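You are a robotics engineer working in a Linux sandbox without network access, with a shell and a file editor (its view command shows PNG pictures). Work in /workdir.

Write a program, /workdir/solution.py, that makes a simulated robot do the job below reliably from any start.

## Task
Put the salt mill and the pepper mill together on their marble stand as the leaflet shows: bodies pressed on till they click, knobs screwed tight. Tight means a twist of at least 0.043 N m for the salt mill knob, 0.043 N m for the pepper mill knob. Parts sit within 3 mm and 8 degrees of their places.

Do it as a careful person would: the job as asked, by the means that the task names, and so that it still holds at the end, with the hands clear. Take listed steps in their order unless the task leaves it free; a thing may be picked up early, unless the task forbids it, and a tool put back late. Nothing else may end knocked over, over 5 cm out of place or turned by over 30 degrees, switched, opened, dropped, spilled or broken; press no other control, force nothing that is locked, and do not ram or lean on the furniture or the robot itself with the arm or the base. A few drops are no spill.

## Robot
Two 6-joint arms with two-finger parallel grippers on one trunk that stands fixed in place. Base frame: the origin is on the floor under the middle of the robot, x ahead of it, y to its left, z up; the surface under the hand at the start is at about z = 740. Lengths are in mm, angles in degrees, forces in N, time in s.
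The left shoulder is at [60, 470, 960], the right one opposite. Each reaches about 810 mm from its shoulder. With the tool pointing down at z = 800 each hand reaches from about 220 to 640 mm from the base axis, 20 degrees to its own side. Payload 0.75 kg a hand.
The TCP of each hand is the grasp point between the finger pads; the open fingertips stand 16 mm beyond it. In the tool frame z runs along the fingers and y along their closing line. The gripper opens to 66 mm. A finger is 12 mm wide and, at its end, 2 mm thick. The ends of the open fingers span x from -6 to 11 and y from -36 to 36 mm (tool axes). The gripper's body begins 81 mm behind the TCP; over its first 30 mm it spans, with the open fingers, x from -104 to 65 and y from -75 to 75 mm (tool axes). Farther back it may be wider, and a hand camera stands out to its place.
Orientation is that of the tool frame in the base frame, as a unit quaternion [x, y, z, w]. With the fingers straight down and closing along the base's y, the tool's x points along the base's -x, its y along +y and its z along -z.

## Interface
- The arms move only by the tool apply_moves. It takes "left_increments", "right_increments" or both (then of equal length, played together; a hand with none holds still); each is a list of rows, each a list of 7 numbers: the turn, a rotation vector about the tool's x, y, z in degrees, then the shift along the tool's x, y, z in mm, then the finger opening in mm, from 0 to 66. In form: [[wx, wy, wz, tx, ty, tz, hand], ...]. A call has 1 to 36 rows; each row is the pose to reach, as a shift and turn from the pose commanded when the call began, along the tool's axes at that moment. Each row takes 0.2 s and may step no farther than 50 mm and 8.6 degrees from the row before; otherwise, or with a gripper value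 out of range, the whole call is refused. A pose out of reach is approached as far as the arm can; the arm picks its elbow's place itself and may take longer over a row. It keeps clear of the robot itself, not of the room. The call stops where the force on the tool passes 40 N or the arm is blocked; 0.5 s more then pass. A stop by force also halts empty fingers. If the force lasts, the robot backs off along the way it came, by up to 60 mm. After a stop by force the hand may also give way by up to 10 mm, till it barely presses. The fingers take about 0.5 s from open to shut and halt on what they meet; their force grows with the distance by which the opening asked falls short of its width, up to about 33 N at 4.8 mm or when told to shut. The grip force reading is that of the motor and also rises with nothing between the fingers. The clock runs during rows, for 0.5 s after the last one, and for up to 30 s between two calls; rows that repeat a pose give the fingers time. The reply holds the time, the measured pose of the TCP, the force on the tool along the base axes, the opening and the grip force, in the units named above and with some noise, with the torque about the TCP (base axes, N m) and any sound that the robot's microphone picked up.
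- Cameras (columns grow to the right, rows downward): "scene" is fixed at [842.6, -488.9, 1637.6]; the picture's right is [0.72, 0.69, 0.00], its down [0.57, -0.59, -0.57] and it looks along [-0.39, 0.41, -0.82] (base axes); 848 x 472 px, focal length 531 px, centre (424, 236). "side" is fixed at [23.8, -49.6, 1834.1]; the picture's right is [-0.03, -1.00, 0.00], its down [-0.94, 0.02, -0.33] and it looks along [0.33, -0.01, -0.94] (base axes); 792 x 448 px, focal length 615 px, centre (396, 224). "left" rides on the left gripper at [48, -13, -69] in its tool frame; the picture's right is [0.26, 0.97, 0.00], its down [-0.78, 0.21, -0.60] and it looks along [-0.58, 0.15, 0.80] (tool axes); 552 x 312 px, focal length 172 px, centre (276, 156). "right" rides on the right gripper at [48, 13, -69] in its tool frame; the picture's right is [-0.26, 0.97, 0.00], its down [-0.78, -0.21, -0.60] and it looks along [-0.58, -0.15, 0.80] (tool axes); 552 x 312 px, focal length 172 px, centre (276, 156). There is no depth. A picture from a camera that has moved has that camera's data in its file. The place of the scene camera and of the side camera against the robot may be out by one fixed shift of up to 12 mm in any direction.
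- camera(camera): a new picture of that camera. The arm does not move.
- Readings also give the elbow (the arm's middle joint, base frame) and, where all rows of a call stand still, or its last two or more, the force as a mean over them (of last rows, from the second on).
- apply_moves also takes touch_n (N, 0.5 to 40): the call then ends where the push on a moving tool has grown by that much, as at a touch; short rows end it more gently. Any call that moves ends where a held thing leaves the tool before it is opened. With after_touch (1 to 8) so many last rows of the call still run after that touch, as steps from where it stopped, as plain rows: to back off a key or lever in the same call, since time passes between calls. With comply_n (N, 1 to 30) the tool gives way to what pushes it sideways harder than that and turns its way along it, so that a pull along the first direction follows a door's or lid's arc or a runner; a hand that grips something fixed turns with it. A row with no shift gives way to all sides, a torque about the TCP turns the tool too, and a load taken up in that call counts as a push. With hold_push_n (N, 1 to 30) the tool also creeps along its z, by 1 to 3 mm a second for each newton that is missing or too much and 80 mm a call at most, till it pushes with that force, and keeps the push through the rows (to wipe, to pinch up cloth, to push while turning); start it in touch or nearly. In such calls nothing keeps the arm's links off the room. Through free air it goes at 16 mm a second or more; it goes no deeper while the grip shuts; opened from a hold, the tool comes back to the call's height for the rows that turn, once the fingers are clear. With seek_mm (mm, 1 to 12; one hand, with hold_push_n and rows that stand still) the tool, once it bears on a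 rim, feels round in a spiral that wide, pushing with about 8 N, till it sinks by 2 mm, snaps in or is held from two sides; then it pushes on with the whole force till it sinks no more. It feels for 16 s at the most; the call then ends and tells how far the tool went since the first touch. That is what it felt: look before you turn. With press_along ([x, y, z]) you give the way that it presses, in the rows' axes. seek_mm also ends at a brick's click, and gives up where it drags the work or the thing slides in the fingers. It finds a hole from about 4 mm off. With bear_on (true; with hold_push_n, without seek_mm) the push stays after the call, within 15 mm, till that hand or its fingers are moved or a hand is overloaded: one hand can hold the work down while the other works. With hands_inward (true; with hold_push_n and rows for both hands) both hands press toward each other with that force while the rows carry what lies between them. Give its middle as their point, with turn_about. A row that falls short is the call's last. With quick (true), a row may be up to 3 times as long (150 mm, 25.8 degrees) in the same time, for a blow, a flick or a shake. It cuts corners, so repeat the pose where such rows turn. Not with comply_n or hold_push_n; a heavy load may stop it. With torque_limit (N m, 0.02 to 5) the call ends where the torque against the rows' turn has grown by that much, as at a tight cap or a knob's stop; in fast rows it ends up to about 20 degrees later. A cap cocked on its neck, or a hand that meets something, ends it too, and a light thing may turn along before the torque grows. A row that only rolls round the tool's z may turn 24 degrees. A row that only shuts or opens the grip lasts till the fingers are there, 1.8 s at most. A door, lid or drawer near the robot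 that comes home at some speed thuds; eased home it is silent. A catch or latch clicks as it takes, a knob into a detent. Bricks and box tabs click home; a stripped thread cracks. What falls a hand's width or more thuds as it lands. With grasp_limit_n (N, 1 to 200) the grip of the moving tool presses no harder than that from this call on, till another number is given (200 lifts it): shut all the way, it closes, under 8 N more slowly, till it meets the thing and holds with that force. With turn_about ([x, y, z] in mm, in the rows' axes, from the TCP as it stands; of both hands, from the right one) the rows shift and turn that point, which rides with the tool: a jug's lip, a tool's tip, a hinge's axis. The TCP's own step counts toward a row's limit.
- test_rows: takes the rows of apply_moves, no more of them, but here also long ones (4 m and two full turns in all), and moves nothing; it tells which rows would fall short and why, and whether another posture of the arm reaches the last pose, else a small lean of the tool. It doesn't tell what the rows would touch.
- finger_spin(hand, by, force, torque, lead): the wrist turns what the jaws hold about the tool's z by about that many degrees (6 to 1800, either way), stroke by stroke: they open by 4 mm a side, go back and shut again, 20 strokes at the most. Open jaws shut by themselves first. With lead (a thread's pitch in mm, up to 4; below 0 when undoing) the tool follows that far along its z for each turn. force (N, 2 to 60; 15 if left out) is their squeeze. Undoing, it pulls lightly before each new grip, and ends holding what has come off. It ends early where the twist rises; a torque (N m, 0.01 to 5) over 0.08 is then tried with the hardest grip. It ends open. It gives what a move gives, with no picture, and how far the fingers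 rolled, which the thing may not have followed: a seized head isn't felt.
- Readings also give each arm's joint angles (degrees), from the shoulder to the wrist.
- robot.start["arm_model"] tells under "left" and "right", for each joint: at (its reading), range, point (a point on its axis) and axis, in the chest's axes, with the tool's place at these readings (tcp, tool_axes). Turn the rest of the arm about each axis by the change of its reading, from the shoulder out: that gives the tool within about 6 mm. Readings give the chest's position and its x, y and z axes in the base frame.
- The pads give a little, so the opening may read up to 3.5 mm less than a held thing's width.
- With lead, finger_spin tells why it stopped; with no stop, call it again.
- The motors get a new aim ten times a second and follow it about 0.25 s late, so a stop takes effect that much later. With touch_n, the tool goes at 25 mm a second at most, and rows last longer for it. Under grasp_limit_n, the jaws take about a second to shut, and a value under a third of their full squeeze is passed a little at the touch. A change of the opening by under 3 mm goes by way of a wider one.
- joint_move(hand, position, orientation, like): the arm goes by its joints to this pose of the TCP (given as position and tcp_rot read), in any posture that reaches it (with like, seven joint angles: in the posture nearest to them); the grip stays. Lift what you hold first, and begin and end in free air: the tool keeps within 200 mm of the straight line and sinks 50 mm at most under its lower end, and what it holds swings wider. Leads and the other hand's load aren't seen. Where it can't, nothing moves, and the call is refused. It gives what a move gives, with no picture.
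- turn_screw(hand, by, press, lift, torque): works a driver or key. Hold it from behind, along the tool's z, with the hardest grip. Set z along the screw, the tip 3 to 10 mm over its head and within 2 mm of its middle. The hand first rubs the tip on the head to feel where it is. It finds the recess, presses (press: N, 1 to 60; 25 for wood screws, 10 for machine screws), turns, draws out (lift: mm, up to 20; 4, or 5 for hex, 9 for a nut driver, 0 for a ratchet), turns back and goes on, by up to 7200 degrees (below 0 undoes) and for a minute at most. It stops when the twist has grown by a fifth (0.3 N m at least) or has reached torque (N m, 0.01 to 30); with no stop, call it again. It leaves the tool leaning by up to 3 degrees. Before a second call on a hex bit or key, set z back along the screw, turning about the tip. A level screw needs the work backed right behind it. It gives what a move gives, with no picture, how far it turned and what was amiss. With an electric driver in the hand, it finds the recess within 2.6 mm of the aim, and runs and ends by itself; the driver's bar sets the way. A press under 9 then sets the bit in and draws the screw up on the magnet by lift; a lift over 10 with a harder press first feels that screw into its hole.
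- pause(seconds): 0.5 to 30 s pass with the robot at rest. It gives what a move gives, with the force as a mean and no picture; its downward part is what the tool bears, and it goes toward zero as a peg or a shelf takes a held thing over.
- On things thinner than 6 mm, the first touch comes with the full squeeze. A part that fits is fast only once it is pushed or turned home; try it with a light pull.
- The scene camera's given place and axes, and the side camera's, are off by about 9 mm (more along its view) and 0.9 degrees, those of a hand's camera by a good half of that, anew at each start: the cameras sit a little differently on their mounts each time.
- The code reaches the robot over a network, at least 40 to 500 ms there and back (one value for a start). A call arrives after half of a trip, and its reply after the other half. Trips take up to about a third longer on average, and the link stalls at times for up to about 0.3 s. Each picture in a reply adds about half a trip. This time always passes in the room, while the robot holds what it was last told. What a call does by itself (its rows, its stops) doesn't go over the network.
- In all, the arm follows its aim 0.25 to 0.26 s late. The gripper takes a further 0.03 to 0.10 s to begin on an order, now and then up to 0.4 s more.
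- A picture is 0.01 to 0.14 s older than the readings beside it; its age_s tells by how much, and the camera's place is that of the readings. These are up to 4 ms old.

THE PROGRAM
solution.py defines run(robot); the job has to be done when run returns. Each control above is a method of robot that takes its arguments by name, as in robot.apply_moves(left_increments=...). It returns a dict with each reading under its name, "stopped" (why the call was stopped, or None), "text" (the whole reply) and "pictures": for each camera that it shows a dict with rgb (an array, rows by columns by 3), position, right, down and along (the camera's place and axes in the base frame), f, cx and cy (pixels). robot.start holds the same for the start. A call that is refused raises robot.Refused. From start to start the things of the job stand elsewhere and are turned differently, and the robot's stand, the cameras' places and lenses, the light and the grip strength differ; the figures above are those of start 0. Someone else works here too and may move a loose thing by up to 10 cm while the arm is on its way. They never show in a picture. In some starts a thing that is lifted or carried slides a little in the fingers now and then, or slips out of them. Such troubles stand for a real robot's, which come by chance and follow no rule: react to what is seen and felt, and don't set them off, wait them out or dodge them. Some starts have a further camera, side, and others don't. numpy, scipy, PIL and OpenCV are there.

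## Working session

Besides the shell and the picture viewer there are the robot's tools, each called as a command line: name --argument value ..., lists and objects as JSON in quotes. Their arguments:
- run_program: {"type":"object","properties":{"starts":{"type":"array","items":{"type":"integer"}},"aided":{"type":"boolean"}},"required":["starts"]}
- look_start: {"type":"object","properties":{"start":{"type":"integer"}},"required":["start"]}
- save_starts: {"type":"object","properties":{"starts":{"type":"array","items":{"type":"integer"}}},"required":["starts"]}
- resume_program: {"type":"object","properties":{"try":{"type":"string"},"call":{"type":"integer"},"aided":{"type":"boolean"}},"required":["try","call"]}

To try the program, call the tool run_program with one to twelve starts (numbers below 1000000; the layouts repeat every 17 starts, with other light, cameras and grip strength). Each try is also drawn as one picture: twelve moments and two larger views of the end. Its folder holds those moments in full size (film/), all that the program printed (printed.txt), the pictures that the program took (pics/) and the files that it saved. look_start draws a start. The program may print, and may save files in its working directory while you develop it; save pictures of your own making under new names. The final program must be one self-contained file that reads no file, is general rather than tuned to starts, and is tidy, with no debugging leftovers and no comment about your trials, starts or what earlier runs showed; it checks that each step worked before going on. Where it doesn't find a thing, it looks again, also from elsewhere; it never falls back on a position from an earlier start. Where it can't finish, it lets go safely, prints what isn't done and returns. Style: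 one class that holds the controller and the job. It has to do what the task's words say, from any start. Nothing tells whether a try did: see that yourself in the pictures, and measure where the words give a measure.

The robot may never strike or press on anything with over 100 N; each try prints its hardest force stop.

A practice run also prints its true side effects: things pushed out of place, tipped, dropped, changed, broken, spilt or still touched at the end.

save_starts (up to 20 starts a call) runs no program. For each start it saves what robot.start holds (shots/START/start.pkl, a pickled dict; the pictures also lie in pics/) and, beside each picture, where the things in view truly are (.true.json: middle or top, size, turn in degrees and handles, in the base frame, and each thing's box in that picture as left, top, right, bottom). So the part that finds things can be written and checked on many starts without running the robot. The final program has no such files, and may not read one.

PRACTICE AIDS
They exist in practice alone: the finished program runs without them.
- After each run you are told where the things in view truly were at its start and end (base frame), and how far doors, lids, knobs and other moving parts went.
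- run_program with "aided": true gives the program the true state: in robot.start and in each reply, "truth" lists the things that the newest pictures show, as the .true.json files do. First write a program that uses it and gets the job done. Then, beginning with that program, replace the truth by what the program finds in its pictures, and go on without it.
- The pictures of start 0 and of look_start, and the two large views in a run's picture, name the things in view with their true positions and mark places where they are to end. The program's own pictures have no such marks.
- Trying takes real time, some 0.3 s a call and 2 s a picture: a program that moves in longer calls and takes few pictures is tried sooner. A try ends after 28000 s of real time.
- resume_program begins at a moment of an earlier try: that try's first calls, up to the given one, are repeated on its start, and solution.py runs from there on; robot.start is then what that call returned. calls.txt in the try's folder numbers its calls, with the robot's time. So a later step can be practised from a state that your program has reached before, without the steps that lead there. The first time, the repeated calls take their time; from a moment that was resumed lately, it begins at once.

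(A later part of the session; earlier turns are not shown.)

```bash
cd /workdir/dev/src; sed -n 130,201p a_geom.py; cat b_shape.py
```

```text
def chain(side, joints):
    """Tool pose, the places of elbow and wrist, and the joints' axes."""
    waist, shoulder, elbow, roll, pitch, spin = np.moveaxis(joints, -1, 0)
    base = about(2, waist)
    fore = base @ about(1, shoulder + elbow - 90) @ about(0, roll)
    axes = fore @ about(1, pitch) @ about(0, spin) @ about(1, 90)
    middle = SHOULDERS[side] + UPPER_ARM * (base @ about(1, shoulder))[..., 2]
    wrist = middle + FOREARM * fore[..., 0]
    hinges = [base[..., 2], base[..., 1], base[..., 1], fore[..., 0], fore[..., 1], axes[..., 2]]
    return Record(tool=pose(wrist + HAND * axes[..., 2], axes), elbow=middle, wrist=wrist,
                  hinges=np.stack(hinges, -2))


def jacobian(side, joints, point):
    """How a point on the tool shifts and the tool turns, in base axes, for a degree of each joint."""
    arm = chain(side, joints)
    pivots = np.array([SHOULDERS[side]] * 2 + [arm.elbow] + [arm.wrist] * 3)
    return np.vstack([np.cross(arm.hinges, point - pivots).T * RAD, arm.hinges.T])


def solve(side, tool, bend):
    """Joint angles for tool poses, with the wrist bent down (1) or up (-1), and the arm's stretch."""
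    axes = tool[..., :3, :3]
    wrist = tool[..., :3, 3] - HAND * axes[..., 2] - SHOULDERS[side]
    out, height, stretch = norm(wrist[..., :2]), wrist[..., 2], norm(wrist)
    waist = np.arctan2(wrist[..., 1], wrist[..., 0]) / RAD
    cosine = (UPPER_ARM ** 2 + stretch ** 2 - FOREARM ** 2) / (2 * UPPER_ARM * stretch)
    shoulder = np.arctan2(out, height) - np.arccos(np.clip(cosine, -1, 1))
    slope = np.arctan2(UPPER_ARM * np.cos(shoulder) - height, out - UPPER_ARM * np.sin(shoulder))
    m = about(1, -slope / RAD) @ about(2, -waist) @ axes @ about(1, -90)
    angles = [waist * RAD, shoulder, slope - shoulder + np.pi / 2,
              np.arctan2(bend * m[..., 1, 0], -bend * m[..., 2, 0]),
              bend * np.arccos(np.clip(m[..., 0, 0], -1, 1)),
              np.arctan2(bend * m[..., 0, 1], bend * m[..., 0, 2])]
    return np.stack(angles, -1) / RAD, stretch


def joint_lag(side, joints):
    """Reading less command of each joint, when it has risen and when it has fallen."""
    arm = chain(side, joints)
    out = about(2, joints[0])[:, 0]
    upper, fore, hand = np.sin(joints[1] * RAD), arm.hinges[3] @ out, arm.hinges[5] @ out
    shoulder, elbow = 0.35 * upper + 0.35 * fore + 0.1 * hand, 0.8 * fore + 0.2 * hand
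    pitch, roll = 0.3 * np.cross(arm.hinges[5], -UP) @ arm.hinges[4:2:-1].T
    return np.array([[-0.1, 0.7 * shoulder - 0.14, 0.2 * elbow - 0.08, roll - 0.12, pitch - 0.07, -0.1],
                     [0.1, 3.4 * shoulder - 0.2, 0.8 * elbow, roll + 0.12, pitch + 0.07, 0.1]])


def strain(joints, stretch):
    """How awkward a posture is; infinite if the arm cannot work in it."""
    room, pitch = np.minimum(joints - JOINT_LOW, JOINT_HIGH - joints).min(-1), joints[..., 4]
    cost = (np.maximum(stretch - 540, 0) / 40) ** 3 + (np.maximum(35 - np.abs(pitch), 0) / 12) ** 2
    cost += (np.maximum(18 - room, 0) / 10) ** 2 + 0.7 * (pitch < 0) + (joints[..., 3] / 110) ** 2
    return np.where((room > 3) & (stretch < 601) & (np.abs(pitch) > 12), cost, np.inf)


IS_SHOULDER = np.arange(6) == 1
LANDING_SPREAD = np.array([0.06, 0.11, 0.25, 0.25, 0.25, 0.25])
LAG_SPREAD = np.array([0.04, 0.25, 0.2, 0.1, 0.15, 0.1])
PLAY_LIMIT = np.array([0.4, 1.2, 0.8, 0.6, 0.6, 0.6])
JOINT_SPREAD = np.array([1.3, 0.7, 0.8, 2.3, 1.6, 2.3])
BASE_SPREAD = np.array([1.5, 1.5, 1.5, 0.35, 0.35, 0.1])
FLEX_SPREAD = np.array([0.9, 0.9, 0.9, 0.2, 0.2, 0.2])
READING_SPREAD = np.array([0.15, 0.15, 0.15, 0.05, 0.05, 0.05])
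FLEX_RANGE = np.array([60, 40, 40, 90, 90, 120])
MOUNT_SPREAD = np.array([3.2, 3.2, 7.5, 0.45, 0.45, 0.45])


def camera_pose(picture):
    axes = np.array([picture["right"], picture["down"], picture["along"]]).T
    return pose(picture["position"], Rotation.from_matrix(axes).as_matrix())


# ---------------------------------------------------------------- shapes

def lathe(section):
    """A round solid, from its half section (radius, height), listed counter-clockwise."""
    corners = np.array(section, float)
    sides = np.roll(corners, -1, 0) - corners
    normals = unit(sides[:, ::-1] * [1, -1])
    before = np.roll(normals, 1, 0)
    bends = np.arctan2(before[:, 0] * normals[:, 1] - before[:, 1] * normals[:, 0], (before * normals).sum(1))
    radius, height = corners.max(0)
    cells = np.zeros((int(height * 4) + 17, int(radius * 4) + 9), np.uint8)
    filled = np.where(corners[:, :1] > 0, corners, corners - [2, 0])
    cv2.fillPoly(cells, [np.round((filled * 4 + [0, 8]) * 16).astype(np.int32)], 1, shift=4)
    return Record(corners=corners, sides=sides, normals=normals, before=before, bends=bends / RAD,
                  radius=radius, height=height, core=cv2.erode(cells, np.ones((3, 3))) > 0,
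                  husk=cv2.dilate(cells, np.ones((7, 7))) > 0, outlines={})


def within(cells, points):
    """Which points lie in the cells of a round solid's section."""
    radius = np.minimum(np.hypot(points[..., 0], points[..., 1]) * 4 + 0.5, cells.shape[1] - 1)
    height = np.clip(points[..., 2] * 4 + 8.5, 0, cells.shape[0] - 1)
    return cells[height.astype(int), radius.astype(int)]


def lathe_outline(solid, eye, gap):
    """Points on the rims and flanks that an eye sees of a round solid; their tangents and normals."""
    off = math.hypot(eye[0], eye[1])
    key = (round(math.atan2(off, eye[2]) / RAD / 3), round(8 * math.log(math.hypot(off, eye[2]))), round(4 * math.log(gap)))
    if key not in solid.outlines:
        rounded = about(1, 3 * key[0] + 0.01)[:, 2] * math.exp(key[1] / 8)
        solid.outlines[key] = trace_outline(solid, rounded, math.exp(key[2] / 4))
    return solid.outlines[key] @ about(2, math.atan2(eye[1], eye[0]) / RAD).T


def trace_outline(solid, eye, gap):
    """The same for an eye in the plane of x and z."""
    off = abs(eye[0])
    radius, height = solid.corners.T
    counts = np.where(radius > 0, np.maximum(np.round(np.pi * radius / gap), 3) * 2, 0).astype(int)
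    rim, angle = spread_out(counts)
    sight = np.c_[off * np.cos(2 * np.pi * angle) - radius[rim], eye[2] - height[rim]]
    first, second = (solid.before[rim] * sight).sum(1) > 0, (solid.normals[rim] * sight).sum(1) > 0
    seen = (first != second) & (solid.bends[rim] > 0) | first & second & (np.abs(solid.bends[rim]) > 50)
    rim, angle = rim[seen], 2 * np.pi * angle[seen]

    rise = eye[2] - height
    cosine = (solid.normals[:, 0] * radius - solid.normals[:, 1] * rise) / (solid.normals[:, 0] * off + 1e-9)
    length = np.abs(solid.sides[:, 1] * off - solid.sides[:, 0] * rise * cosine) / np.hypot(off, rise)
    grazed = (solid.normals[:, 0] > 1e-3) & (np.abs(cosine) < 1)
    flank, share = spread_out(np.where(grazed, np.round(length / gap), 0).astype(int))
    half = np.arccos(cosine[flank])
    flank, share = np.tile(flank, 2), np.tile(share, 2)

    angle = np.r_[angle, half, -half]
    cos, sin = np.cos(angle), np.sin(angle)
    points, tangents, normals = (np.c_[flat[:, 0] * cos, flat[:, 0] * sin, flat[:, 1]] for flat in (
        np.r_[solid.corners[rim], solid.corners[flank] + share[:, None] * solid.sides[flank]],
        solid.sides[np.r_[rim, flank]], np.r_[solid.before[rim] + solid.normals[rim], solid.normals[flank]]))
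    tangents[:len(rim)] = np.c_[-sin, cos, 0 * cos][:len(rim)]
    steps = RAY_STEPS[RAY_STEPS < max(2 * solid.radius, solid.height)]
    hidden = within(solid.core, points[:, None] + unit(eye - points)[:, None] * steps[:, None]).any(1)
    return np.stack([points, unit(tangents), normals])[:, ~hidden]


def spread_out(counts):
    """For so many evenly spaced points on each of some curves: the curve and the share of its length."""
    which = np.repeat(np.arange(len(counts)), counts)
    return which, (np.arange(len(which)) - (np.cumsum(counts) - counts)[which] + 0.5) / counts[which]


def shape(solids=(), lines=(), box=None):
    """Round solids, each with its place; straight edges; and a bounding box.

    An edge is its start, its end, the way out of the shape, and the way that an eye must lie to see it.
    """
    lines = np.array(lines, float).reshape(-1, 4, 3)
    ends = lines[:, :2].reshape(-1, 3)
    return Record(solids=solids, lines=lines, wire=None, box=box, hulls=[ends], coiled=False, middle=ends.mean(0),
                  size=norm(ends - ends.mean(0)).max(), bounds=None if box is None else np.stack(grid(*box.T), 1))


def part(*section, coiled=False, lying=90.0):
    """A shape that is one round solid. Its girth is the outer radius at each height."""
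    solid = lathe(section)
    if coiled:
        solid.bends = np.sign(solid.bends)
    heights = np.arange(0.25, solid.height, 0.5)
    radii = np.array([np.nonzero(solid.husk[int(4 * z + 8)])[0].max(initial=3) / 4 - 0.75 for z in heights])
    levels = np.unique(solid.corners[:, 1])
    circle = about(2, np.arange(0, 360, 20))[:, :, 0]
    hulls = [np.concatenate([circle * np.interp(z + inward, heights, radii) + UP * z for z, inward in ((low, 1), (high, -1))])
             for low, high in zip(levels, levels[1:])]
    skin = [circle[::2] * radii[i] + UP * heights[i] for i in np.linspace(2, len(radii) - 1, 2 + len(radii) // 20, dtype=int)]
    bounds = np.stack(grid([-solid.radius, solid.radius], [-solid.radius, solid.radius], [0, solid.height]), 1)
    return Record(solids=[(np.zeros(3), solid)], lines=np.zeros((0, 4, 3)), wire=None, box=None, hulls=hulls,
                  coiled=coiled, lying=lying, radius=solid.radius, height=solid.height, girth=(heights, radii),
                  middle=UP * solid.height / 2, size=np.hypot(solid.radius, solid.height / 2),
                  skin=np.concatenate(skin), bounds=bounds)


def coil(spin):
    """The spring as a wire: points and tangents, every 5 degrees, of a helix between two rings."""
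    heights = np.r_[np.full(72, 0.4), np.linspace(0.5, 21.5, 396), np.full(72, 21.7)]
    points = about(2, spin + 5 * np.arange(len(heights)))[:, :, 0] * 5.8 + UP * heights[:, None]
    wire = np.stack([points, unit(np.gradient(points, axis=0))])
    return Record(**{**vars(SHAPES["spring"]), "solids": [], "wire": wire})


def plate(length, width, depth, corner, solids=()):
    """A slab below the origin, with rounded corners."""
    half, lines = np.array([length, width, 0]) / 2, []
    for out in np.array([[1, 0, 0], [0, 1, 0], [-1, 0, 0], [0, -1, 0]]):
        along = np.cross(UP, out) * (half - corner)
        ends = np.array([out * half - along, out * half + along])
        lines += [[*ends, out + UP, UP], [*(ends - UP * depth), out - UP, out - 0.3 * UP]]
    return shape(solids, lines, np.array([-half - UP * depth, half]))


def outline(form, eye, gap):
    """Points on the edges that an eye sees of a shape, their tangents and their normals."""
    pieces = []
    if len(form.lines):
        start, end, outward, facing = np.moveaxis(form.lines, 1, 0)
        seen, way = ((eye - start) * facing).sum(1) >= 0, end - start
        line, share = spread_out(seen * np.minimum(norm(way) / gap, 30).astype(int))
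        pieces.append(np.stack([start[line] + share[:, None] * way[line], unit(way)[line], outward[line]]))
    if form.wire is not None:
        points, tangents = form.wire[:, ::round(gap / 0.4)]
        side = unit(np.cross(tangents, eye - points))
        pieces += [np.stack([points + 0.58 * way * side, tangents, way * side]) for way in (1, -1)]
    for place, solid in form.solids:
        pieces.append(lathe_outline(solid, eye - place, gap))
        pieces[-1][0] += place
    return np.concatenate(pieces, 1)


def blocks(solid, eye, points):
    """Which points a round solid hides from an eye, all in the solid's axes."""
    rays, far = unit(eye - points), norm(eye - points)
    middle, size = UP * solid.height / 2, np.hypot(solid.radius, solid.height / 2) + 1
    nearest = ((middle - points) * rays).sum(1)
    hidden = (norm(points + nearest[:, None] * rays - middle) < size) & (nearest > -size)
    if hidden.any():
        steps = nearest[hidden, None] + np.arange(-size, size, 1.8)
        inside = within(solid.husk, points[hidden, None] + steps[..., None] * rays[hidden, None])
        hidden[hidden] = (inside & (steps > 3) & (steps < far[hidden, None])).any(1)
    return hidden


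def loft(*levels):
    """Corners of a convex piece of the gripper, from rectangles (z, x from, x to, y from, y to)."""
    return np.array([(x, y, z) for z, *spans in levels for x in spans[:2] for y in spans[2:]], float)


def both_fingers(points, opening):
    """Points of the finger on the +y side, measured from its tip's inner face, for both fingers."""
    return [(points + [0, opening / 2, 0]) * [1, sign, 1] for sign in (1, -1)]


@functools.cache
def hand_skin(opening):
    """Points all over the gripper, and how much room each needs."""
    points = []
    for corners in [finger for piece in FINGER for finger in both_fingers(piece, opening)] + PALM:
        box, gap = corners.reshape(2, 2, 2, 3), 6 - 0.11 * corners[:, 2].mean()
        shares = np.array(grid(*(np.linspace(0, 1, int(norm(np.diff(box, axis=i)).max() / gap) + 2) for i in range(3))))
        shares = shares[:, (shares % 1 == 0).any(0)]
        points.append(np.einsum("in,jn,kn,ijkd->nd", *np.stack([1 - shares, shares], 1), box))
    points = np.concatenate(points)
    return points, np.clip(0.09 * (5 - points[:, 2]), 0, 10)


def finger_shape(opening):
    ends = both_fingers(FINGER_EDGES[:, :2], opening)
    return shape(lines=[np.concatenate([end, FINGER_EDGES[:, 2:] * [1, sign, 1]], 1)
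                        for end, sign in zip(ends, (1, -1))])


FINGER_EDGES = np.array([[(9.99, 2.48, 14.59), (16.6, 15.91, -17.55), (1, 1, 0.5), (0, 0, 0)],
                         [(8.0, 0.01, 15.64), (0.0, 0.04, 15.47), (0, -1, 1), (0, 0, 0)],
                         [(-1.08, 0.43, 11.7), (-20.68, 5.79, -41.38), (-1, -1, 0.3), (0, 0, 0)]])
FINGER = [loft((15.6, -0.5, 10, 0, 2.3), (-38, -20, 21, 5.4, 24)),
          loft((-38, -20, 21, 5.4, 24), (-48, -24, 30, 6.3, 25)),
          loft((-48, -24, 30, 6.3, 25), (-58, -24, 28, 7.3, 26)),
          loft((-58, -24, 22, 7.3, 26), (-72, -22, 22, 8, 27))]
PALM = [loft((-72, -20, 27, -76, 76), (-97, -20, 27, -76, 76)),
        loft((-84, -37, 10, -22, 22), (-130, -65, 30, -30, 30)),
        loft((-88, -106, -65, -24, 24), (-132, -115, -65, -24, 24)),
        loft((-62, 40, 65, -26, 26), (-94, 30, 65, -26, 26)),
        loft((-130, -34, 34, -34, 34), (-225, -34, 34, -34, 34))]
RAY_STEPS = np.array([1, 2, 3, 4.5, 6, 8, 10, 12, 14.5, 17, 20, 23, 26, 30, 34, 38, 43, 48, 54, 60, 68, 76, 86, 96])

# The shaft's rod is square, so its width depends on the side from which it is seen.
SHAFTS = [part((0, 0), (1.5, 0.4), (2.4, 1.8), (2.4, 8), (11.2, 8), (6.3, 21.5), (rod, 21.5), (rod, 136), (2.3, 140),
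               (2.3, 154), (1.3, 155), (0, 155), lying=93.6) for rod in (3.0, 3.35, 3.7, 4.15)]
SHAPES = {
    "foot": part((0, 0), (26.2, 0), (27, 1), (27, 11.8), (20.3, 11.8), (20.3, 18), (17.8, 18), (17.8, 10), (3.1, 10),
                 (3.1, 2), (0, 2)),
    "shaft": SHAFTS[2],
    "ring": part((12.7, 0.4), (16.8, 0.4), (17, 18), (12.7, 18)),
    "spring": part((0, 0), (6.1, 0), (6.1, 22), (0, 22), coiled=True),
    "body": part((21, 0), (26.5, 0), (26.4, 12), (25.3, 22), (23.1, 35), (21.2, 48), (21.3, 58), (22.3, 68),
                 (23.9, 79), (25.3, 88), (24.4, 100), (13.6, 99.8), (13.6, 30), (21, 20)),
    "bush": part((3.9, 0), (13.5, 0), (13.5, 7.3), (19, 7.3), (19, 16), (3.9, 16)),
    "top": part((3.2, 0), (22.3, 0), (23.7, 8), (25.6, 16), (25.3, 20), (24.1, 25.4), (21.2, 29.5), (15.1, 32.7),
                (8, 34), (3.2, 34)),
    "knob": part((0, 0), (6.9, 0), (6.9, 3.4), (8.3, 3.4), (8.3, 14.7), (7.8, 14.9), (5.5, 18.6), (0, 18.6)),
}
COILS = [coil(spin) for spin in range(0, 360, 45)]
SEATS = {"salt": np.array([-52.0, 6.4, 0.0]), "pepper": np.array([52.0, 6.4, 0.0])}
SEAT_RIM = lathe([(28, 2), (30.8, 2), (30.8, 4.9), (28, 4.9)])
SHAPES["stand"] = plate(199.4, 99.4, 17.5, 4, [(place, SEAT_RIM) for place in SEATS.values()])
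SHAPES["socket"] = part((0, 0), (14, 0), (14, 9), (0, 9))
SHAPES["peg"] = part((0, 0), (4.5, 0), (4.5, 10), (0, 10))
FITTINGS = {"socket": 82, "peg": -82}
SHAPES["seat"] = part(*SEAT_RIM.corners)
SHAPES["board"] = plate(270, 240, 12, 14)
SHAPES["leaflet"] = shape(lines=[[(0, -210, 0), (0, 210, 0), -UP, 0 * UP]]
                          + [[(0, y, 0), (0, y, 297), (0, y / 210, 0), 0 * UP] for y in (-210, 210)],
                          box=np.array([[0, -210, 0], [120, 210, 297]]))
LEAFLET_LEAN = 28.0
TABLE, BOARD_TOP, STAND_TOP = 740.0, 752.0, 758.0


# ---------------------------------------------------------------- pictures

def new_view(rgb, focal, centre, **more):
    """A picture as logarithmic brightness and colour, with a field of its edges' directions."""
    mix = np.float32([[1 / 3, 1 / 3, 1 / 3], [0.8, -0.8, 0], [0.3, 0.3, -0.6]])
    image = cv2.GaussianBlur(np.log(rgb.astype(np.float32) + 25) @ mix.T, (0, 0), 0.6)
    field, noise = edge_field(image)
    return Record(rgb=rgb, image=image, noise=noise, field=field, focal=focal, centre=centre,
                  cover=np.full(image.shape[:2], np.inf, np.float16), **more)


def edge_field(image, noise=None):
    """The direction of the edges at each pixel, as long as they are clear, and the image's noise."""
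    dx, dy = cv2.Sobel(image, cv2.CV_32F, 1, 0) / 8, cv2.Sobel(image, cv2.CV_32F, 0, 1) / 8
    xx, xy, yy = (cv2.GaussianBlur((a * b).sum(2), (0, 0), 0.6) for a, b in ((dx, dx), (dx, dy), (dy, dy)))
    noise = noise or float(np.sqrt(np.percentile((xx + yy)[:200:2, ::2], 35)))
    return np.dstack([xx - yy, 2 * xy]) / (xx + yy + (4 * noise) ** 2)[..., None], noise


def coil_view(view):
    """A view in which wire coils are solid and bright, and plain edges are gone."""
    view.clues.clear()
    disc, light = cv2.getStructuringElement(cv2.MORPH_ELLIPSE, (5, 5)), view.image[..., 0].copy()
    busy = cv2.morphologyEx(light, cv2.MORPH_CLOSE, disc) - cv2.morphologyEx(light, cv2.MORPH_OPEN, disc)
    image = np.dstack([cv2.GaussianBlur(np.minimum(4 * busy, 1), (0, 0), 0.8) / np.float32(1.414)] * 2)
    return Record(**{**vars(view), "field": edge_field(image, 0.025)[0], "clues": {}})


def project(view, points):
    """Pixels of points given in the camera's axes."""
    scale = view.focal / np.maximum(points[..., 2], 3.0)
    return np.stack([view.centre[0] + points[..., 0] * scale, view.centre[1] + points[..., 1] * scale], -1)


def lookup(image, pixels):
    """An image's values at pixels; zero outside it."""
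    flat = np.ascontiguousarray(pixels.reshape(-1, pixels.shape[-2], 2), np.float32)
    values = cv2.remap(image, flat, None, cv2.INTER_LINEAR, borderMode=cv2.BORDER_CONSTANT)
    return values.reshape(pixels.shape[:-1] + image.shape[2:])


def edges_of(view, form, local, spacing=2.5):
    """The edges that a shape with this pose in the camera's axes should make in a view."""
    middle = apply(local, form.middle)
    gap = spacing * max(middle[2], 60) / view.focal
    own, tangents, normals = outline(form, invert(local)[:3, 3], gap)
    points = apply(local, own)
    pixels = project(view, points)
    across = unit(project(view, points + 0.1 * tangents @ local[:3, :3].T) - pixels)[:, ::-1] * [1, -1]
    outward = project(view, points + 0.1 * normals @ local[:3, :3].T) - pixels
    across *= np.where((outward * across).sum(1) < 0, -1, 1)[:, None]
    return Record(own=own, points=points, pixels=pixels, across=across)


def keep(edges, chosen):
    return Record(**{name: values[chosen] for name, values in vars(edges).items()})


def in_sight(view, pixels, depth):
    """Which pixels lie in the picture with no gripper in front of that depth."""
    height, width = view.cover.shape
    column, row = np.moveaxis(np.round(np.clip(pixels, 0, [width - 1, height - 1])).astype(int), -1, 0)
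    inside = (column > 1) & (row > 1) & (column < width - 2) & (row < height - 2)
    return inside & (view.cover[row, column] > depth)


def point_rates(edges, local):
    """How the edges' points move before the camera with a small step of their shape (points, 3, 6)."""
    shifts = np.broadcast_to(local[:3, :3], (len(edges.own), 3, 3))
    return np.concatenate([shifts, np.cross(edges.own[:, None], shifts) * RAD], 2)


def pixel_rates(view, points, rates):
    """The same for their pixels (points, 2, 6)."""
    depth = points[:, 2, None, None]
    return (rates[:, :2] - points[:, :2, None] / depth * rates[:, 2:]) * view.focal / depth


def doubled(across):
    """Directions in the form of a view's field, which is the same for opposite ones."""
    return np.stack([across[..., 0] ** 2 - across[..., 1] ** 2, 2 * across[..., 0] * across[..., 1]], -1)


def agreement(field, pixels, codes):
    """How well a field matches the edges' directions at their pixels."""
    values = lookup(field, pixels)
    return values[..., 0] * codes[..., 0] + values[..., 1] * codes[..., 1]


def best_step(view, field, points, codes, rates, spread, random):
    """Searches the likely steps of a shape for the one at which its edges match a field best."""
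    sizes, axes = np.linalg.eigh(spread)
    root = axes * np.sqrt(np.maximum(sizes, 0))
    every = slice(None, None, 1 + len(codes) // 90)
    moves, points, codes = rates[every] @ root, points[every], codes[every]
    shifts = pixel_rates(view, points, moves).reshape(-1, 6)
    effect, ways = np.linalg.eigh(shifts.T @ shifts / len(points))
    effect = np.sqrt(np.maximum(effect, 1e-9))
    tries, blur = np.zeros((1, 6)), max(effect[-1] / 3, 0.7)
    scale, count = 1.3 * (effect > 0.3), 1500 if effect[-1] > 2 else 300
    while True:
        around = random.standard_normal((len(tries), count // len(tries), 6)) * scale @ ways.T
        tries = np.r_[tries, (tries[:, None] + around).reshape(-1, 6)]
        soft = cv2.GaussianBlur(field, (0, 0), blur) if blur > 0.8 else field
        pixels = project(view, points + (tries @ moves.reshape(-1, 6).T).reshape(len(tries), -1, 3))
        match = agreement(soft, pixels, codes).mean(1)
        score = match / max(match.max(), 0.02) - 0.012 * (tries ** 2).sum(1)
        tries = tries[np.argsort(-score)[:10]]
        if blur < 0.5:
            return root @ tries[0]
        scale, blur, count = np.minimum(1.2 * blur / effect, 0.6) * (effect > 0.3), blur / 1.6, 500


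def find_edges(view, edges, window):
    """How far across each expected edge the picture's edge lies, and how clear that is."""
    reach = np.arange(-window - 1, window + 1.01, 0.5)
    along = edges.across[:, ::-1] * [1, -1]
    strip = lookup(view.image, edges.pixels[:, None, None] + along[:, None, None] * np.array([-1.2, 0, 1.2])[:, None, None]
                   + edges.across[:, None, None] * reach[:, None])
    change = strip[:, :, 2:] - strip[:, :, :-2]
    slope, reach = norm(change.mean(1)), reach[2:-2]
    peaks = (slope[:, 1:-1] >= slope[:, 2:]) & (slope[:, 1:-1] > slope[:, :-2])
    worth = peaks * slope[:, 1:-1] / (slope[:, 1:-1] + 4 * view.noise) * np.exp(-(reach / window) ** 2)
    best, each = worth.argmax(1), np.arange(len(worth))
    low, top, high = (slope[each, best + i] for i in range(3))
    offsets = reach[best] + 0.25 * (low - high) / np.minimum(low - 2 * top + high, -1e-9)
    turned = agreement(view.field, (edges.pixels + edges.across * reach[best, None])[None], doubled(edges.across))[0]
    return np.clip(offsets, -window, window), (worth[each, best] > 0) * np.clip(1.3 * turned, 0, 1)


def weigh_edges(rates, across, offsets, weights, unsure):
    """Information on a shape's step from its edges' offsets, allowing for errors that edges share.

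    One of these is a shift that cannot be told from an error in the shape's size.
    """
    rows = np.c_[rates, 0.12 * across, np.full(len(rates), 0.2), rates[:, :3] @ unsure]
    weights = weights / (0.3 ** 2 * max(1, weights.sum() / 30))
    information, pull = rows.T @ (rows * weights[:, None]), rows.T @ (weights * offsets)
    shared = information[:6, 6:] @ np.linalg.inv(information[6:, 6:] + np.eye(4))
    return information[:6, :6] - shared @ information[6:, :6], pull[:6] - shared @ pull[6:]


def headings_at(tilt, count):
    """Tilts of one size about evenly spread level axes."""
    return tilt * about(2, np.arange(count) * 360 / count)[:, :2, 0]


STANDING = np.r_[np.zeros((1, 2)), headings_at(22, 6)]
REST_TILTS = {"foot": STANDING, "top": STANDING, "bush": STANDING, "shaft": headings_at(90, 36),
              "body": np.r_[STANDING, headings_at(90, 18)], "knob": np.r_[STANDING, headings_at(90, 8)],
              "ring": np.r_[STANDING, headings_at(90, 12)[:6]], "spring": np.r_[STANDING[:1], headings_at(90, 12)[:6]]}
# Radius and height of a circle on each part; its brightness and yellowness against the table, for each mill.
TONES = {"foot": ((23, 12), (0.08, -0.02), (-1.03, -0.04)), "shaft": ((7, 15), (-0.1, 0.05), (-0.9, 0.03)),
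         "ring": ((15, 18), (0.1, -0.03), (-0.73, -0.02)), "spring": ((3, 11), (-0.47, 0.02), (-0.47, 0.02)),
         "body": ((12, 50), (-0.15, 0.06), (-1.05, 0.07)), "bush": ((12, 16), (-0.32, -0.04), (-0.32, -0.04)),
         "top": ((18, 26), (0.14, -0.01), (-1.03, 0.06)), "knob": ((5, 13), (-0.22, 0.0), (-0.57, 0.35))}
AREA = np.array([[236, 740], [-630, 630]])


# The leaflet's steps. Each part is gripped at "hold" above its bottom, where it is "width" across. The other heights
# are those of its bottom above the stand: it ends at "rest", the fingers let it go at "release", and the free hand
# looks at "watch". On its way down it passes "gates": a height, what it meets there, and how far off it may be.
ROD_TIP = 157
PARTS = {
    "foot": Record(hold=13, width=53.1, rest=0, release=2.8, watch=10, gates=[(5, "stand", 1)]),
    "shaft": Record(hold=80, width=5.0, rest=2, release=2, watch=20, gates=[(9.5, "foot", 0.9)]),
    "ring": Record(hold=11, width=32.9, rest=10, release=27, watch=30, gates=[(ROD_TIP, "shaft", 4)]),
    "spring": Record(hold=16, width=11.9, rest=23, release=34, watch=157, gates=[(ROD_TIP, "shaft", 1.6)]),
    "body": Record(hold=88, width=49.0, rest=12, release=12, watch=30,
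                   gates=[(ROD_TIP, "shaft", 5), (28, "foot", 1.8), (18, "foot", 1.1)]),
    "bush": Record(hold=14, width=36.7, rest=105, release=108.5, watch=140,
                   gates=[(ROD_TIP, "shaft", 1.2), (112, "body", 1.3)]),
    "top": Record(hold=18, width=50.6, rest=113, release=113, watch=145, gates=[(ROD_TIP, "shaft", 1.1)]),
    "knob": Record(hold=11, width=16.0, rest=152, release=152, watch=157, gates=[(ROD_TIP, "shaft", 0.9)]),
}
PINCH = pose([3, 0, 9])
GRASP_TILTS = np.array([-55, -45, -35, -25, -10, 0, 15, 25, 30, 35, 40, 45, 50, 55, 65, 75])
ALL_TILTS = np.array([-135, -120, -105, -90, -60, 60, 90, 105, 120, 135])
# How top and knob are gripped to screw them together; heights are above the top's bottom.
SCREWING = {"top": Record(height=17, tilts=(-90, -80, -70, 60, 70, 80, 90), flat=0.07, sense=1, opening=62, force=20),
            "knob": Record(height=46, tilts=np.arange(-75, 76, 7.5), flat=0, sense=-1, opening=28, force=15)}
STROKE_STEP, THREAD_TURNS, AWKWARD = 7.5, 8, 25
# A thing is taken to be there from one match of its edges on, and to be gone below another.
PRESENT, GONE = 0.2, 0.08
SIZE_SPREAD = 2.0
STANDOFF, HOVER, LINK_RADIUS, ABOVE_ALL = 90, 30, 48, 930
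# Places from which the left hand overlooks its side of the table: x, y, heading and tilt.
OUTLOOKS = np.array([(270, 440, 0, -20), (340, 470, 30, -15), (440, 450, -10, -15), (500, 400, -35, -5),
                     (490, 190, -15, 0), (420, 70, -45, 5), (300, 20, -60, -10), (290, 100, -40, -10),
                     (370, 160, 15, -10), (260, 200, -5, -25), (340, 300, -65, -15)])


def opening_for(kind):
    return min(66, max(round(PARTS[kind].width + 15), 32))


def ways_to_straddle(kind, endwise=False):
    """Openings of the fingers round a part, each with a shift of the tool and the cost from which on it is tried."""
    if endwise:
        return [(opening_for(kind), [aside, 0, 0], 0) for aside in (0, 3, -3)]
    narrow, wide = (min(PARTS[kind].width + room, 66) for room in (7, 13))
    aside = (wide - PARTS[kind].width) / 2 - 0.7
    return [(opening_for(kind), [0, 0, 0], 0), (narrow, [0, 0, 0], 9), (wide, [0, aside, 0], 14), (wide, [0, -aside, 0], 14)]


def viewing_distance(part):
    return 75 if part.form.size < 20 else 110


def grasps(height, heading, tilt, endwise=False):
    """Tool poses, in a round part's axes, that pinch it across at a height, or from end to end."""
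    return pose(UP * height, pointing(heading, tilt) @ about(2, 90 * endwise)) @ invert(PINCH)


def backed(tool, distance):
    """A tool pose drawn back along the fingers."""
    return tool @ pose(-UP * distance)


def retreat_from(tool):
    """The poses by which open fingers leave a part that they have put down."""
    return [shifted(backed(tool, way), UP * 4) for way in (30, 70)]


def squared(frame):
    """The pose of a round part, turned about its axis so that its y is level."""
    return frame @ pose(axes=about(2, np.arctan2(frame[2, 1], frame[2, 0]) / RAD * (lean(frame) > 4)))
```

```bash
cd /workdir; for s in 4 10; do echo == $s; grep -a -E '^ *[0-9]+ [a-z_]+ .*\[t' runs/037_start$s/trace.txt | cut -c1-70; done
```

```text
== 4
   4 take_stock [t7 r4 c1]
 142 fit foot salt [t227 r270 c57]
 196 fit foot pepper [t313 r375 c64]
 243 fit shaft salt [t375 r455 c68]
 287 fit shaft pepper [t430 r512 c73]
 293 fit shaft pepper [t442 r522 c75]
 385 fit ring salt [t600 r751 c92]
 430 fit ring pepper [t683 r1812 c179]
 477 fit spring salt [t760 r1895 c185]
 522 fit spring pepper [t829 r1974 c189]
 577 fit body salt [t915 r2081 c196]
 645 fit body pepper [t1015 r2206 c203]
 720 fit bush salt [t1123 r2359 c210]
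 775 fit bush pepper [t1204 r2474 c216]
 840 fit top salt [t1296 r2615 c224]
 890 fit top pepper [t1374 r2697 c229]
 940 fit knob salt [t1452 r2792 c235]
 995 tighten salt [t1536 r2896 c240]
1368 fit knob pepper [t2268 r5265 c263]
1419 tighten pepper [t2340 r5350 c268]
== 10
   4 take_stock [t6 r203 c1]
 180 fit foot salt [t265 r498 c69]
 233 fit foot pepper [t342 r571 c74]
 280 fit shaft salt [t387 r626 c78]
 331 fit shaft pepper [t438 r680 c83]
 380 fit ring salt [t498 r1744 c181]
 424 fit ring pepper [t554 r1814 c186]
 471 fit spring salt [t613 r1879 c188]
 526 fit spring pepper [t683 r1966 c194]
 572 fit body salt [t745 r2041 c199]
 722 fit body pepper [t899 r2337 c219]
 797 fit bush salt [t992 r2465 c230]
 888 fit bush pepper [t1090 r2601 c239]
 945 fit top salt [t1155 r2689 c244]
1000 fit top pepper [t1220 r2775 c248]
1016 fit top pepper [t1244 r2797 c251]
1095 fit knob salt [t1339 r2921 c258]
1137 tighten salt [t1394 r2983 c263]
1497 fit knob pepper [t2013 r4713 c297]
1551 tighten pepper [t2081 r4810 c306]
```

```bash
cd /workdir; for s in 4 10 2; do echo == $s; grep -a -E 'TW |tighten|hold (top|knob)|gone down' runs/037_start$s/trace.txt | grep -a -o -E 'TW [-0-9.]+ turns [0-9.]+ gap [-0-9.]+|tighten.*|hold (top|knob) [a-z]+ stroke [0-9]+ c[0-9]+|gone down' | sed 's/TW //; s/ turns /|/; s/ gap /|/' | tr '\n' ' ' | fold -w 4000; echo; done
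```

```text
== 4
tighten salt [t1536 r2896 c240] hold knob right stroke 82 c14 0.18|0.0|5.9 0.21|0.0|5.9 0.16|0.0|5.9 0.20|0.2|5.9 0.27|0.5|6.6 0.20|0.7|7.3 0.33|0.9|5.8 0.30|1.1|6.4 0.24|1.4|7.1 0.25|1.6|6.8 0.14|1.8|6.8 0.23|2.1|6.9 0.21|2.3|7.2 0.24|2.5|7.0 0.20|2.7|6.6 0.27|3.0|6.5 0.27|3.2|6.3 0.30|3.4|6.2 0.35|3.7|5.9 0.26|3.9|5.7 0.27|4.1|5.6 0.30|4.4|4.9 0.17|4.6|4.7 0.32|4.8|4.7 0.25|5.0|6.4 0.31|5.3|6.4 0.24|5.5|6.5 0.23|5.7|6.6 0.28|6.0|5.6 0.34|6.2|5.1 0.29|6.4|5.3 0.37|6.6|5.9 0.36|6.9|6.8 0.31|7.1|7.0 0.35|7.3|7.4 0.36|7.6|7.5 0.36|7.8|7.7 0.30|8.0|8.2 tighten pepper [t2340 r5350 c268] hold top right stroke 90 c8 0.18|0.0|7.0 0.21|0.0|7.3 0.17|0.0|6.7 0.26|0.2|6.7 0.16|0.5|6.5 0.18|0.8|5.9 0.20|1.0|5.9 0.23|1.2|5.9 0.07|1.5|6.0 0.14|1.8|5.6 0.11|2.0|4.6 0.18|2.2|4.5 0.09|2.5|4.4 0.16|2.8|4.1 0.21|3.0|4.0 0.18|3.2|3.6 0.11|3.5|3.6 0.21|3.8|3.8 0.18|4.0|3.0 0.15|4.2|2.5 0.18|4.5|2.6 0.13|4.8|2.6 0.17|5.0|2.4 0.15|5.2|2.3 0.16|5.5|2.4 0.10|5.8|2.1 0.13|6.0|2.0 0.17|6.2|1.5 0.36|6.5|1.6 0.29|6.8|2.1 0.33|7.0|0.8 0.34|7.2|1.3 0.30|7.5|1.9 0.26|7.8|1.8 0.39|8.0|1.4 
== 10
tighten salt [t1394 r2983 c263] hold top left stroke 90 c8 -0.00|0.0|6.5 0.15|0.0|6.4 0.02|0.0|6.4 0.13|0.2|6.4 0.13|0.5|6.4 0.05|0.8|6.4 0.09|1.0|6.4 0.07|1.2|6.4 0.07|1.5|5.7 -0.01|1.8|5.6 0.09|2.0|5.6 0.07|2.2|5.7 0.02|2.5|5.7 0.05|2.8|5.2 -0.04|3.0|4.6 0.09|3.2|4.5 0.06|3.5|4.5 0.04|3.8|4.5 0.07|4.0|4.5 0.08|4.2|4.4 0.09|4.5|2.4 0.06|4.8|2.3 0.09|5.0|1.9 0.05|5.2|1.8 0.06|5.5|1.9 -0.00|5.8|1.7 0.17|6.0|1.5 0.25|6.2|1.7 0.28|6.5|1.7 0.36|6.8|1.9 0.22|7.0|1.9 0.28|7.2|1.9 0.33|7.5|1.9 0.28|7.8|1.9 0.35|8.0|1.9 tighten pepper [t2081 r4810 c306] hold top left stroke 112 c6 0.02|0.0|6.2 0.07|0.0|6.2 0.02|0.0|6.1 0.05|0.3|7.3 0.01|0.6|6.7 0.06|0.9|7.1 -0.00|1.2|7.1 0.01|1.6|5.3 0.02|1.9|5.4 0.03|2.2|5.0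 0.03|2.5|5.5 0.04|2.8|5.1 -0.01|3.1|5.4 0.02|3.4|5.4 0.09|3.8|4.4 0.09|4.1|4.1 0.05|4.4|5.5 0.03|4.7|5.5 0.01|5.0|3.8 0.07|5.3|3.3 0.11|5.6|1.8 0.10|5.9|2.0 0.17|6.2|3.0 0.08|6.6|2.4 0.24|6.9|2.3 0.22|7.2|2.5 0.14|7.5|1.3 0.24|7.8|1.8 0.10|8.1|1.8 
== 2
tighten salt [t1952 r3796 c303] hold top left stroke 120 c5 0.05|0.0|5.6 0.09|0.0|5.8 0.04|0.0|6.0 0.20|0.3|5.4 0.18|0.7|4.6 0.15|1.0|4.1 0.05|1.3|3.3 0.07|1.7|2.8 0.07|2.0|2.9 0.13|2.3|5.5 0.04|2.7|4.0 0.12|3.0|3.5 0.18|3.3|2.9 0.17|3.7|2.3 0.18|4.0|2.4 0.14|4.3|1.9 0.20|4.7|1.9 0.09|5.0|3.4 0.12|5.3|2.6 0.20|5.7|1.7 0.17|6.0|1.3 0.34|6.3|1.3 0.33|6.7|1.8 0.39|7.0|1.4 0.34|7.3|1.4 0.30|7.7|1.8 0.30|8.0|1.3 0.30|8.3|0.7 tighten pepper [t2607 r5462 c344] hold top right stroke 97 c7 -0.01|0.0|6.7 0.06|0.0|6.6 0.11|0.0|5.7 0.16|0.3|5.5 0.13|0.5|5.6 0.21|0.8|5.3 0.06|1.1|5.0 0.05|1.4|7.0 0.01|1.6|7.0 -0.03|1.9|5.4 0.12|2.2|4.5 0.10|2.4|6.3 -0.02|2.7|5.4 0.02|3.0|4.5 0.07|3.3|4.6 -0.00|3.5|3.6 0.11|3.8|3.8 -0.05|4.1|3.1 0.04|4.3|2.7 0.03|4.6|2.7 0.12|4.9|2.7 0.10|5.1|2.2 0.05|5.4|2.0 0.02|5.7|1.6 0.14|6.0|1.6 0.16|6.2|1.3 0.08|6.5|1.2 0.15|6.8|0.9 0.20|7.0|1.3 0.30|7.3|1.8 0.13|7.6|1.4 0.11|7.9|1.5 0.21|8.1|1.1 gone down tighten pepper [t3334 r7303 c369] hold top right stroke 97 c7 0.12|8.1|3.0 0.01|8.1|1.3 0.14|8.1|1.1 0.34|8.4|1.5 0.19|8.7|1.4 0.20|8.9|1.5 gone down tighten pepper [t3524 r7641 c382] hold top right stroke 97 c7 0.12|8.9|2.2 0.07|8.9|1.8 0.03|8.9|1.6 0.26|9.2|1.8 0.06|9.5|1.7 0.13|9.8|2.8 gone down tighten pepper [t3711 r8073 c398] hold top right stroke 97 c7 0.08|9.8|3.1 -0.00|9.8|2.0 0.08|9.8|2.2 0.11|10.0|1.8 0.26|10.3|1.8 0.14|10.6|1.5 gone down tighten pepper [t3899 r8533 c414] hold top right stroke 97 c7 0.02|10.6|1.8 0.03|10.6|1.9 0.07|10.6|2.1 0.18|10.8|1.8 0.17|11.1|1.7 0.11|11.4|1.5 gone down tighten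 pepper [t4087 r9001 c431] hold top right stroke 97 c7 0.09|11.4|1.9 0.08|11.4|1.4 -0.02|11.4|1.4 0.13|11.6|1.8 0.27|11.9|2.9 0.22|12.2|2.0 gone down 
```

```bash
cd /workdir/dev; cat tr2.py | head -30; python tr2.py 037_start12 0 330 | cut -c1-260 | head -90
```

```text
"""compact trace: python tr2.py RUN [lo hi] [v]"""
import sys,re,glob
run=sys.argv[1]; f=glob.glob(f'/workdir/runs/{run}*/trace.txt')[0]; nums=[int(a) for a in sys.argv[2:] if a.isdigit()] or [0,99999]
for l in open(f):
    try: n=int(l[:4])
    except ValueError: print(l.rstrip()[:200]); continue
    if not nums[0]<=n<=nums[1]: continue
    if 'v' in sys.argv: print(re.sub(' +',' ',re.sub(r'(?<!\d)0\.','.',l.rstrip()))[:330])
    elif re.search(r'^ *\d+ (fit|make_room|tighten|take_st|END|search)|!!|HEARD|STOPPED|REFUSED|found|relay|set_down|lose(?!_)',l) : print(re.sub(' +',' ',l.rstrip())[:200])
 4 take_stock [t6 r455 c1]
 94 found Psha0.28 Ssha0.24 Pfoo0.46 Sfoo0.30 Stop0.26 Ptop0.52 Sbus0.31 Pbus0.25 Pbod0.57 Sbod0.33/91 Pkno0.33 Skno0.32 Prin0.50 Srin0.38 Pspr0.18 Sspr0.03 missing []
 171 lose Sfoot
 171 lose Stop
 171 lose Sbush
 171 lose Pbush
 171 lose Sbody
 171 lose Pknob
 171 lose Sknob
 171 lose Pspring
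 171 lose Sspring
 171 found Sfoo0.37 Stop0.26 Sbus0.30 Pbus0.33/10 Sbod0.33/91 Pkno0.45 Skno0.22 Sspr0.31 Pspr0.19 missing []
 171 fit foot salt [t279 r1756 c168]
 311 !! the foot does not sit right
 316 fit foot salt [t453 r1969 c180]
```

```bash
cd /workdir/dev; python tr2.py 037_start12 171 312 v | head -60; cat ../runs/037_start12/printed.txt | cut -c1-150 | head -30
```

```text
 171 lose Sfoot
 171 lose Stop
 171 lose Sbush
 171 lose Pbush
 171 lose Sbody
 171 lose Pknob
 171 lose Sknob
 171 lose Pspring
 171 lose Sspring
 171 found Sfoo.37 Stop.26 Sbus.30 Pbus.33/10 Sbod.33/91 Pkno.45 Skno.22 Sspr.31 Pspr.19 missing []
 171 fit foot salt [t279 r1756 c168]
 171 fell_into_place foot salt [t279 r1756 c168]
 171 . plan l t-25 o66 c.6
 171 pick Sfoot [t279 r1758 c170]
 184 . l:Sfoo.42 l:Stop.13 l:Sfoo.26 l:Sfoo.30 w53.0
 187 . l:Sfoo.35
 187 insert left Sfoot [t327 r1791 c170]
 190 . view
 193 . l:stan.06 l:Sfoo.29 l:Sfoo.29 RECAP.00
 194 . r:stan.10 r:Sfoo.47 => [-1.32 .59] h32.3 l1.0 T[466 -16 799]/2
 197 . >23.0:23.2(1.4,F3) l:stan.04 l:Sfoo.39 r:stan.07 r:Sfoo.49 => [.72 .75] h23.0 l1.5 T[468 -15 789]/2
 198 . >14.0:13.4(.9,F3)
 198 thread Sfoot 5 stand 1
 201 . >9.0:8.7(1.5,F4) l:stan.05 l:Sfoo.38 r:stan.09 r:Sfoo.48 => [-.16 1.35] h8.7 l.1 T[467 -15 775]/0
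 204 . >9.0:8.7(.9,F4) l:stan.05 l:Sfoo.39 r:stan.10 r:Sfoo.48 => [-.21 .93] h8.8 l.1 T[468 -16 775]/0
 208 . >4.3:5.8(1.0,F6) >-.2:5.6(2.7,F10) l:stan.06 l:Sfoo.40 r:stan.09 r:Sfoo.51 => [ 1.72 -1.74] h6.0 l.7 T[469 -18 772]/1
 211 . >10.0:6.3(.9,F3) >9.0:7.9(1.0,F3) l:stan.06 l:Sfoo.26 l:Sfoo.28 RECAP.00
 212 . r:stan.10 r:Sfoo.50 => [ .53 -.54] h7.7 l.5 T[468 -17 774]/0
 215 . >3.7:6.1(1.2,F4) >-.2:5.9(3.4,F8) l:stan.06 l:Sfoo.27 l:Sfoo.30 RECAP.00
 216 . r:stan.08 r:Sfoo.49 => [ 1.97 -2.45] h6.0 l.3 T[470 -19 772]/1
 219 . >10.0:10.3(1.5,F-9) >9.0:10.6(1.4,F-6) l:stan.06 l:Sfoo.18 l:Sfoo.20 RECAP.00
 220 . r:stan.09 r:Sfoo.51 => [ .55 -1.34] h10.3 l.4 T[468 -18 777]/0
 222 . >9.0:10.6(1.7,F-7) l:stan.05 l:Sfoo.15 l:Sfoo.16 RECAP.00
 223 . r:stan.08 r:Sfoo.52 => [-.35 -1.54] h10.3 l.3 T[467 -18 777]/1
 225 . >9.0:10.5(1.4,F-6) l:stan.05 l:Sfoo.14 l:Sfoo.16 RECAP.00
 226 . r:stan.07 r:Sfoo.50 => [-.45 -1.27] h10.5 l.4 T[467 -18 777]/1
 228 . >9.0:11.0(.9,F-5) l:stan.06 l:Sfoo.13 l:Sfoo.14 RECAP.00
 229 . r:stan.07 r:Sfoo.47 => [ .11 -.74] h10.9 l.4 T[468 -18 777]/0
 233 . >7.2:8.0(.8,F-5) >3.5:5.9(1.9,F-4) >-.2:5.9(3.8,F9) l:stan.04 l:Sfoo.12 l:Sfoo.13 RECAP.00
 234 . r:stan.07 r:Sfoo.52 => [ 2.34 -2.09] h5.5 l.6 T[470 -20 772]/1
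 237 . >10.0:9.3(1.2,F-8) >9.0:9.2(1.3,F-7) l:stan.04 l:Sfoo.17 l:Sfoo.19 RECAP.00
 238 . r:stan.09 r:Sfoo.47 => [1.37 .19] h9.2 l.2 T[470 -17 776]/1
 242 . >6.1:7.7(1.9,F-6) >2.9:6.1(2.4,F-5) >-.2:5.6(4.5,F8) l:stan.05 l:Sfoo.14 l:Sfoo.16 RECAP.00
 243 . r:stan.08 r:Sfoo.50 => [ 3.51 -2.51] h5.7 l.7 T[471 -20 772]/1
 246 . >10.0:9.1(1.5,F-7) >9.0:8.9(1.2,F-7) l:stan.07 l:Sfoo.11 l:Sfoo.13 RECAP.00
 247 . r:stan.09 r:Sfoo.46 => [.94 .6 ] h8.6 l.0 T[469 -17 775]/1
 250 . >4.2:7.6(1.9,F-6) >-.2:5.7(1.6,F10) l:stan.07 l:Sfoo.12 l:Sfoo.14 RECAP.00
 251 . r:stan.09 r:Sfoo.48 => [1.56 .21] h5.7 l.5 T[469 -18 772]/1
 254 . >10.0:6.0(1.5,F5) >9.0:9.7(1.2,F-7) l:stan.07 l:Sfoo.08 l:Sfoo.10 RECAP.00
 255 . r:stan.07 r:Sfoo.48 => [.2 1.25] h9.3 l.1 T[468 -17 776]/1
 257 . >9.0:10.0(1.1,F-8) l:stan.04 l:Sfoo.09 l:Sfoo.11 RECAP.00
 258 . r:stan.07 r:Sfoo.42 => [-.08 1.41] h10.0 l.2 T[468 -17 777]/1
 260 . >9.0:9.0(1.4,F-6) l:stan.04 l:Sfoo.08 l:Sfoo.10 RECAP.00
 261 . r:stan.07 r:Sfoo.47 => [-1.33 -.06] h9.1 l.4 T[467 -18 776]/1
 265 . >6.0:7.1(.6,F-5) >2.9:5.7(.4,F6) >-.2:5.5(1.9,F9) l:stan.05 l:Sfoo.10 l:Sfoo.10 RECAP.00
 266 . r:stan.09 r:Sfoo.46 => [ 1.51 -.98] h5.4 l.6 T[470 -19 772]/1
 269 . >10.0:10.6(.8,F-8) >9.0:10.2(.9,F-6) l:stan.06 l:Sfoo.06 l:Sfoo.08 RECAP.00
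 270 . r:stan.10 r:Sfoo.41 => [-1.05 -.33] h9.9 l.2 T[468 -19 777]/1
 274 . >6.5:9.6(2.3,F-7) >3.2:5.6(1.8,F6) >-.2:5.8(2.7,F10) l:stan.07 l:Sfoo.10 l:Sfoo.10 RECAP.00
 275 . r:stan.10 r:Sfoo.47 => [ .97 -2.04] h5.3 l.6 T[469 -21 772]/1
salt foot: the foot does not sit right.
salt foot: the foot does not go on.
salt foot: the wrist cannot follow a straight line here.
salt foot: the foot does not sit right.
salt foot: the foot does not go on.
salt foot: the wrist cannot follow a straight line here.
pepper foot: the foot does not sit right.
pepper foot: the foot does not sit right.
pepper foot: the foot does not go on.
pepper foot: the foot does not go on.
pepper foot: the wrist cannot follow a straight line here.
pepper foot: the foot does not sit right.
Not done: salt foot, pepper foot, salt shaft, pepper shaft, salt ring, pepper ring, salt spring, pepper spring, salt body, pepper body, salt bush, pep
```

```bash
cd /workdir/dev; cat whole.py; cat replay.py; cat calls.py
```

```text
"""python whole.py RUN n [zoom] [x0 y0 x1 y1]: whole picture with all tracked overlays"""
from crop import *
def whole(run,n,z=2.4,box=None):
    T,P=tracks(run); ts=[t for t in T if t[0]==n]; side=ts[0][1] if ts else ('left' if 'left' in files_of(run)[n] else 'right'); v=view_of(run,n,side,P)
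    im=cv2.resize((255*(v.rgb[:,:,::-1]/255.)**.7).astype(np.uint8),None,fx=z,fy=z,interpolation=cv2.INTER_CUBIC)
    for t,col in zip(ts,[(0,255,0),(255,200,0),(0,0,255),(255,0,255),(0,255,255),(255,255,255)]*9):
        if t[4] is not None and t[2] in SHAPES:
            for u in edges_of(v,SHAPES[t[2]],t[3]).pixels: cv2.circle(im,tuple(np.round(((u+.5)*z-.5)*8).astype(int)),6,col,-1,cv2.LINE_AA,3)
    return im if box is None else im[int(box[1]*z):int(box[3]*z),int(box[0]*z):int(box[2]*z)]
if __name__=='__main__':
    a=sys.argv; cv2.imwrite('/workdir/v/a.png',whole(a[1],int(a[2]),float(a[3]) if len(a)>3 else 2.4,list(map(int,a[4:])) or None))
"""replays a logged run with the present sources: j=replay(run, upto)"""
from crop import *
class Halt(BaseException): pass
class Replay:
    class Refused(Exception): pass
    def __init__(s,run,upto):
        s.run=run; s.L=pickle.load(open(f'/workdir/runs/{run}/log.pkl','rb')); s.n=0; s.upto=upto
        s.start=dict(s.L[0][2]); s.start['pictures']={c:dict(p,rgb=None) for c,p in s.start['pictures'].items()}
    def __getattr__(s,name):
        def f(**kw):
            if s.n>=s.upto: raise Halt()
            nm,kw0,r=s.L[s.n+1]
            if name=='joint_move' and (nm!=name or norm(np.array(kw['position'])-kw0['position'])>25): raise s.Refused('no way')
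            if nm!=name: print('DIVERGED',s.n+1,name,nm); raise Halt()
            s.n+=1; r=dict(r)
            if name=='camera': c=kw['camera']; r['pictures']={c:dict(r['pictures'][c],rgb=picture_of(s.run,s.n,c))}
            return r
        return f
def replay(run,upto,cls=None):
    r=Replay(run,upto); j=(cls or MillJob)(r)
    try: j.run()
    except Halt: pass
    return j
def truths(run,upto=0):
    """first true place of every thing"""
    L=pickle.load(open(f'/workdir/runs/{run}/log.pkl','rb')); out=[]
    for l in L[:max(upto,170)]:
        for t in l[2].get('truth') or []:
            if not any(t['name']==u['name'] and (t['name'] not in('mill spring','mill bush') or norm(np.array(t['centre'])-u['centre'])<9) for u in out): out.append(t)
    return out
def compare(j,TT):
    for t in j.things:
        if t.kind in PARTS:
            m=apply(j.frame(t),t.form.middle); c=[x for x in TT if t.kind in x['name'].replace('spring','sp ring' if t.kind=='x' else 'spring') and (t.kind!='ring' or 'burr' in x['name']) and (t.kind in('spring','bush') or t.mill in x['name'])]
            if not c: print(t.mill[0],t.kind,m.round(),'?','m%.2f'%t.merit); continue
            x=min(c,key=lambda x:norm(m-x['centre'])); print(t.mill[0],t.kind,m.round(),(m-x['centre']).round(1),'lean %.0f/%d'%(lean(j.frame(t)),x['tilt']),'m%.2f'%t.merit)
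def load_views(run,upto,cls=None):
    """job with all pictures up to a call, without running the job"""
    r=Replay(run,upto); j=(cls or MillJob)(r); V=[]
    for n,(name,kw,rep) in enumerate(r.L[:upto+1]):
        if name!='camera': j.read(rep)
        else:
            r.n=n-1; V.append(j.picture(j.arms[kw['camera']=='right'])); V[-1].n=n
    return j,V
def own_code(run):
    """namespace of the code that made a run"""
    s=open(f'/workdir/runs/{run}/solution.py').read().split('# ======== development hooks')[0]; G={}; exec(compile(s,'old','exec'),G); return G
"""python calls.py RUN lo hi : calls with tool positions and forces"""
import pickle,sys,numpy as np
run,lo,hi=sys.argv[1],int(sys.argv[2]),int(sys.argv[3]); L=pickle.load(open(f'/workdir/runs/{run}/log.pkl','rb'))
for n in range(lo,hi+1):
    name,kw,r=L[n]
    if name=='camera': print(n,'cam',kw['camera']); continue
    s=kw.get('hand') or ('left' if 'left_increments' in kw else 'right' if 'right_increments' in kw else None)
    if s is None: print(n,name); continue
    print(n,name[:5],s[0],len(kw.get(s+'_increments',[])),'t%.1f'%r['time_s'],np.round(r[s+'_position']).astype(int),'F',np.round(r[s+'_wrist_force']).astype(int),'w%.0f'%r[s+'_grip_width'],np.round(r[s+'_joint angles']).astype(int),np.round(kw.get('position',[])).astype(int),r.get('heard') or '',(r['stopped'] or '')[:40])
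```

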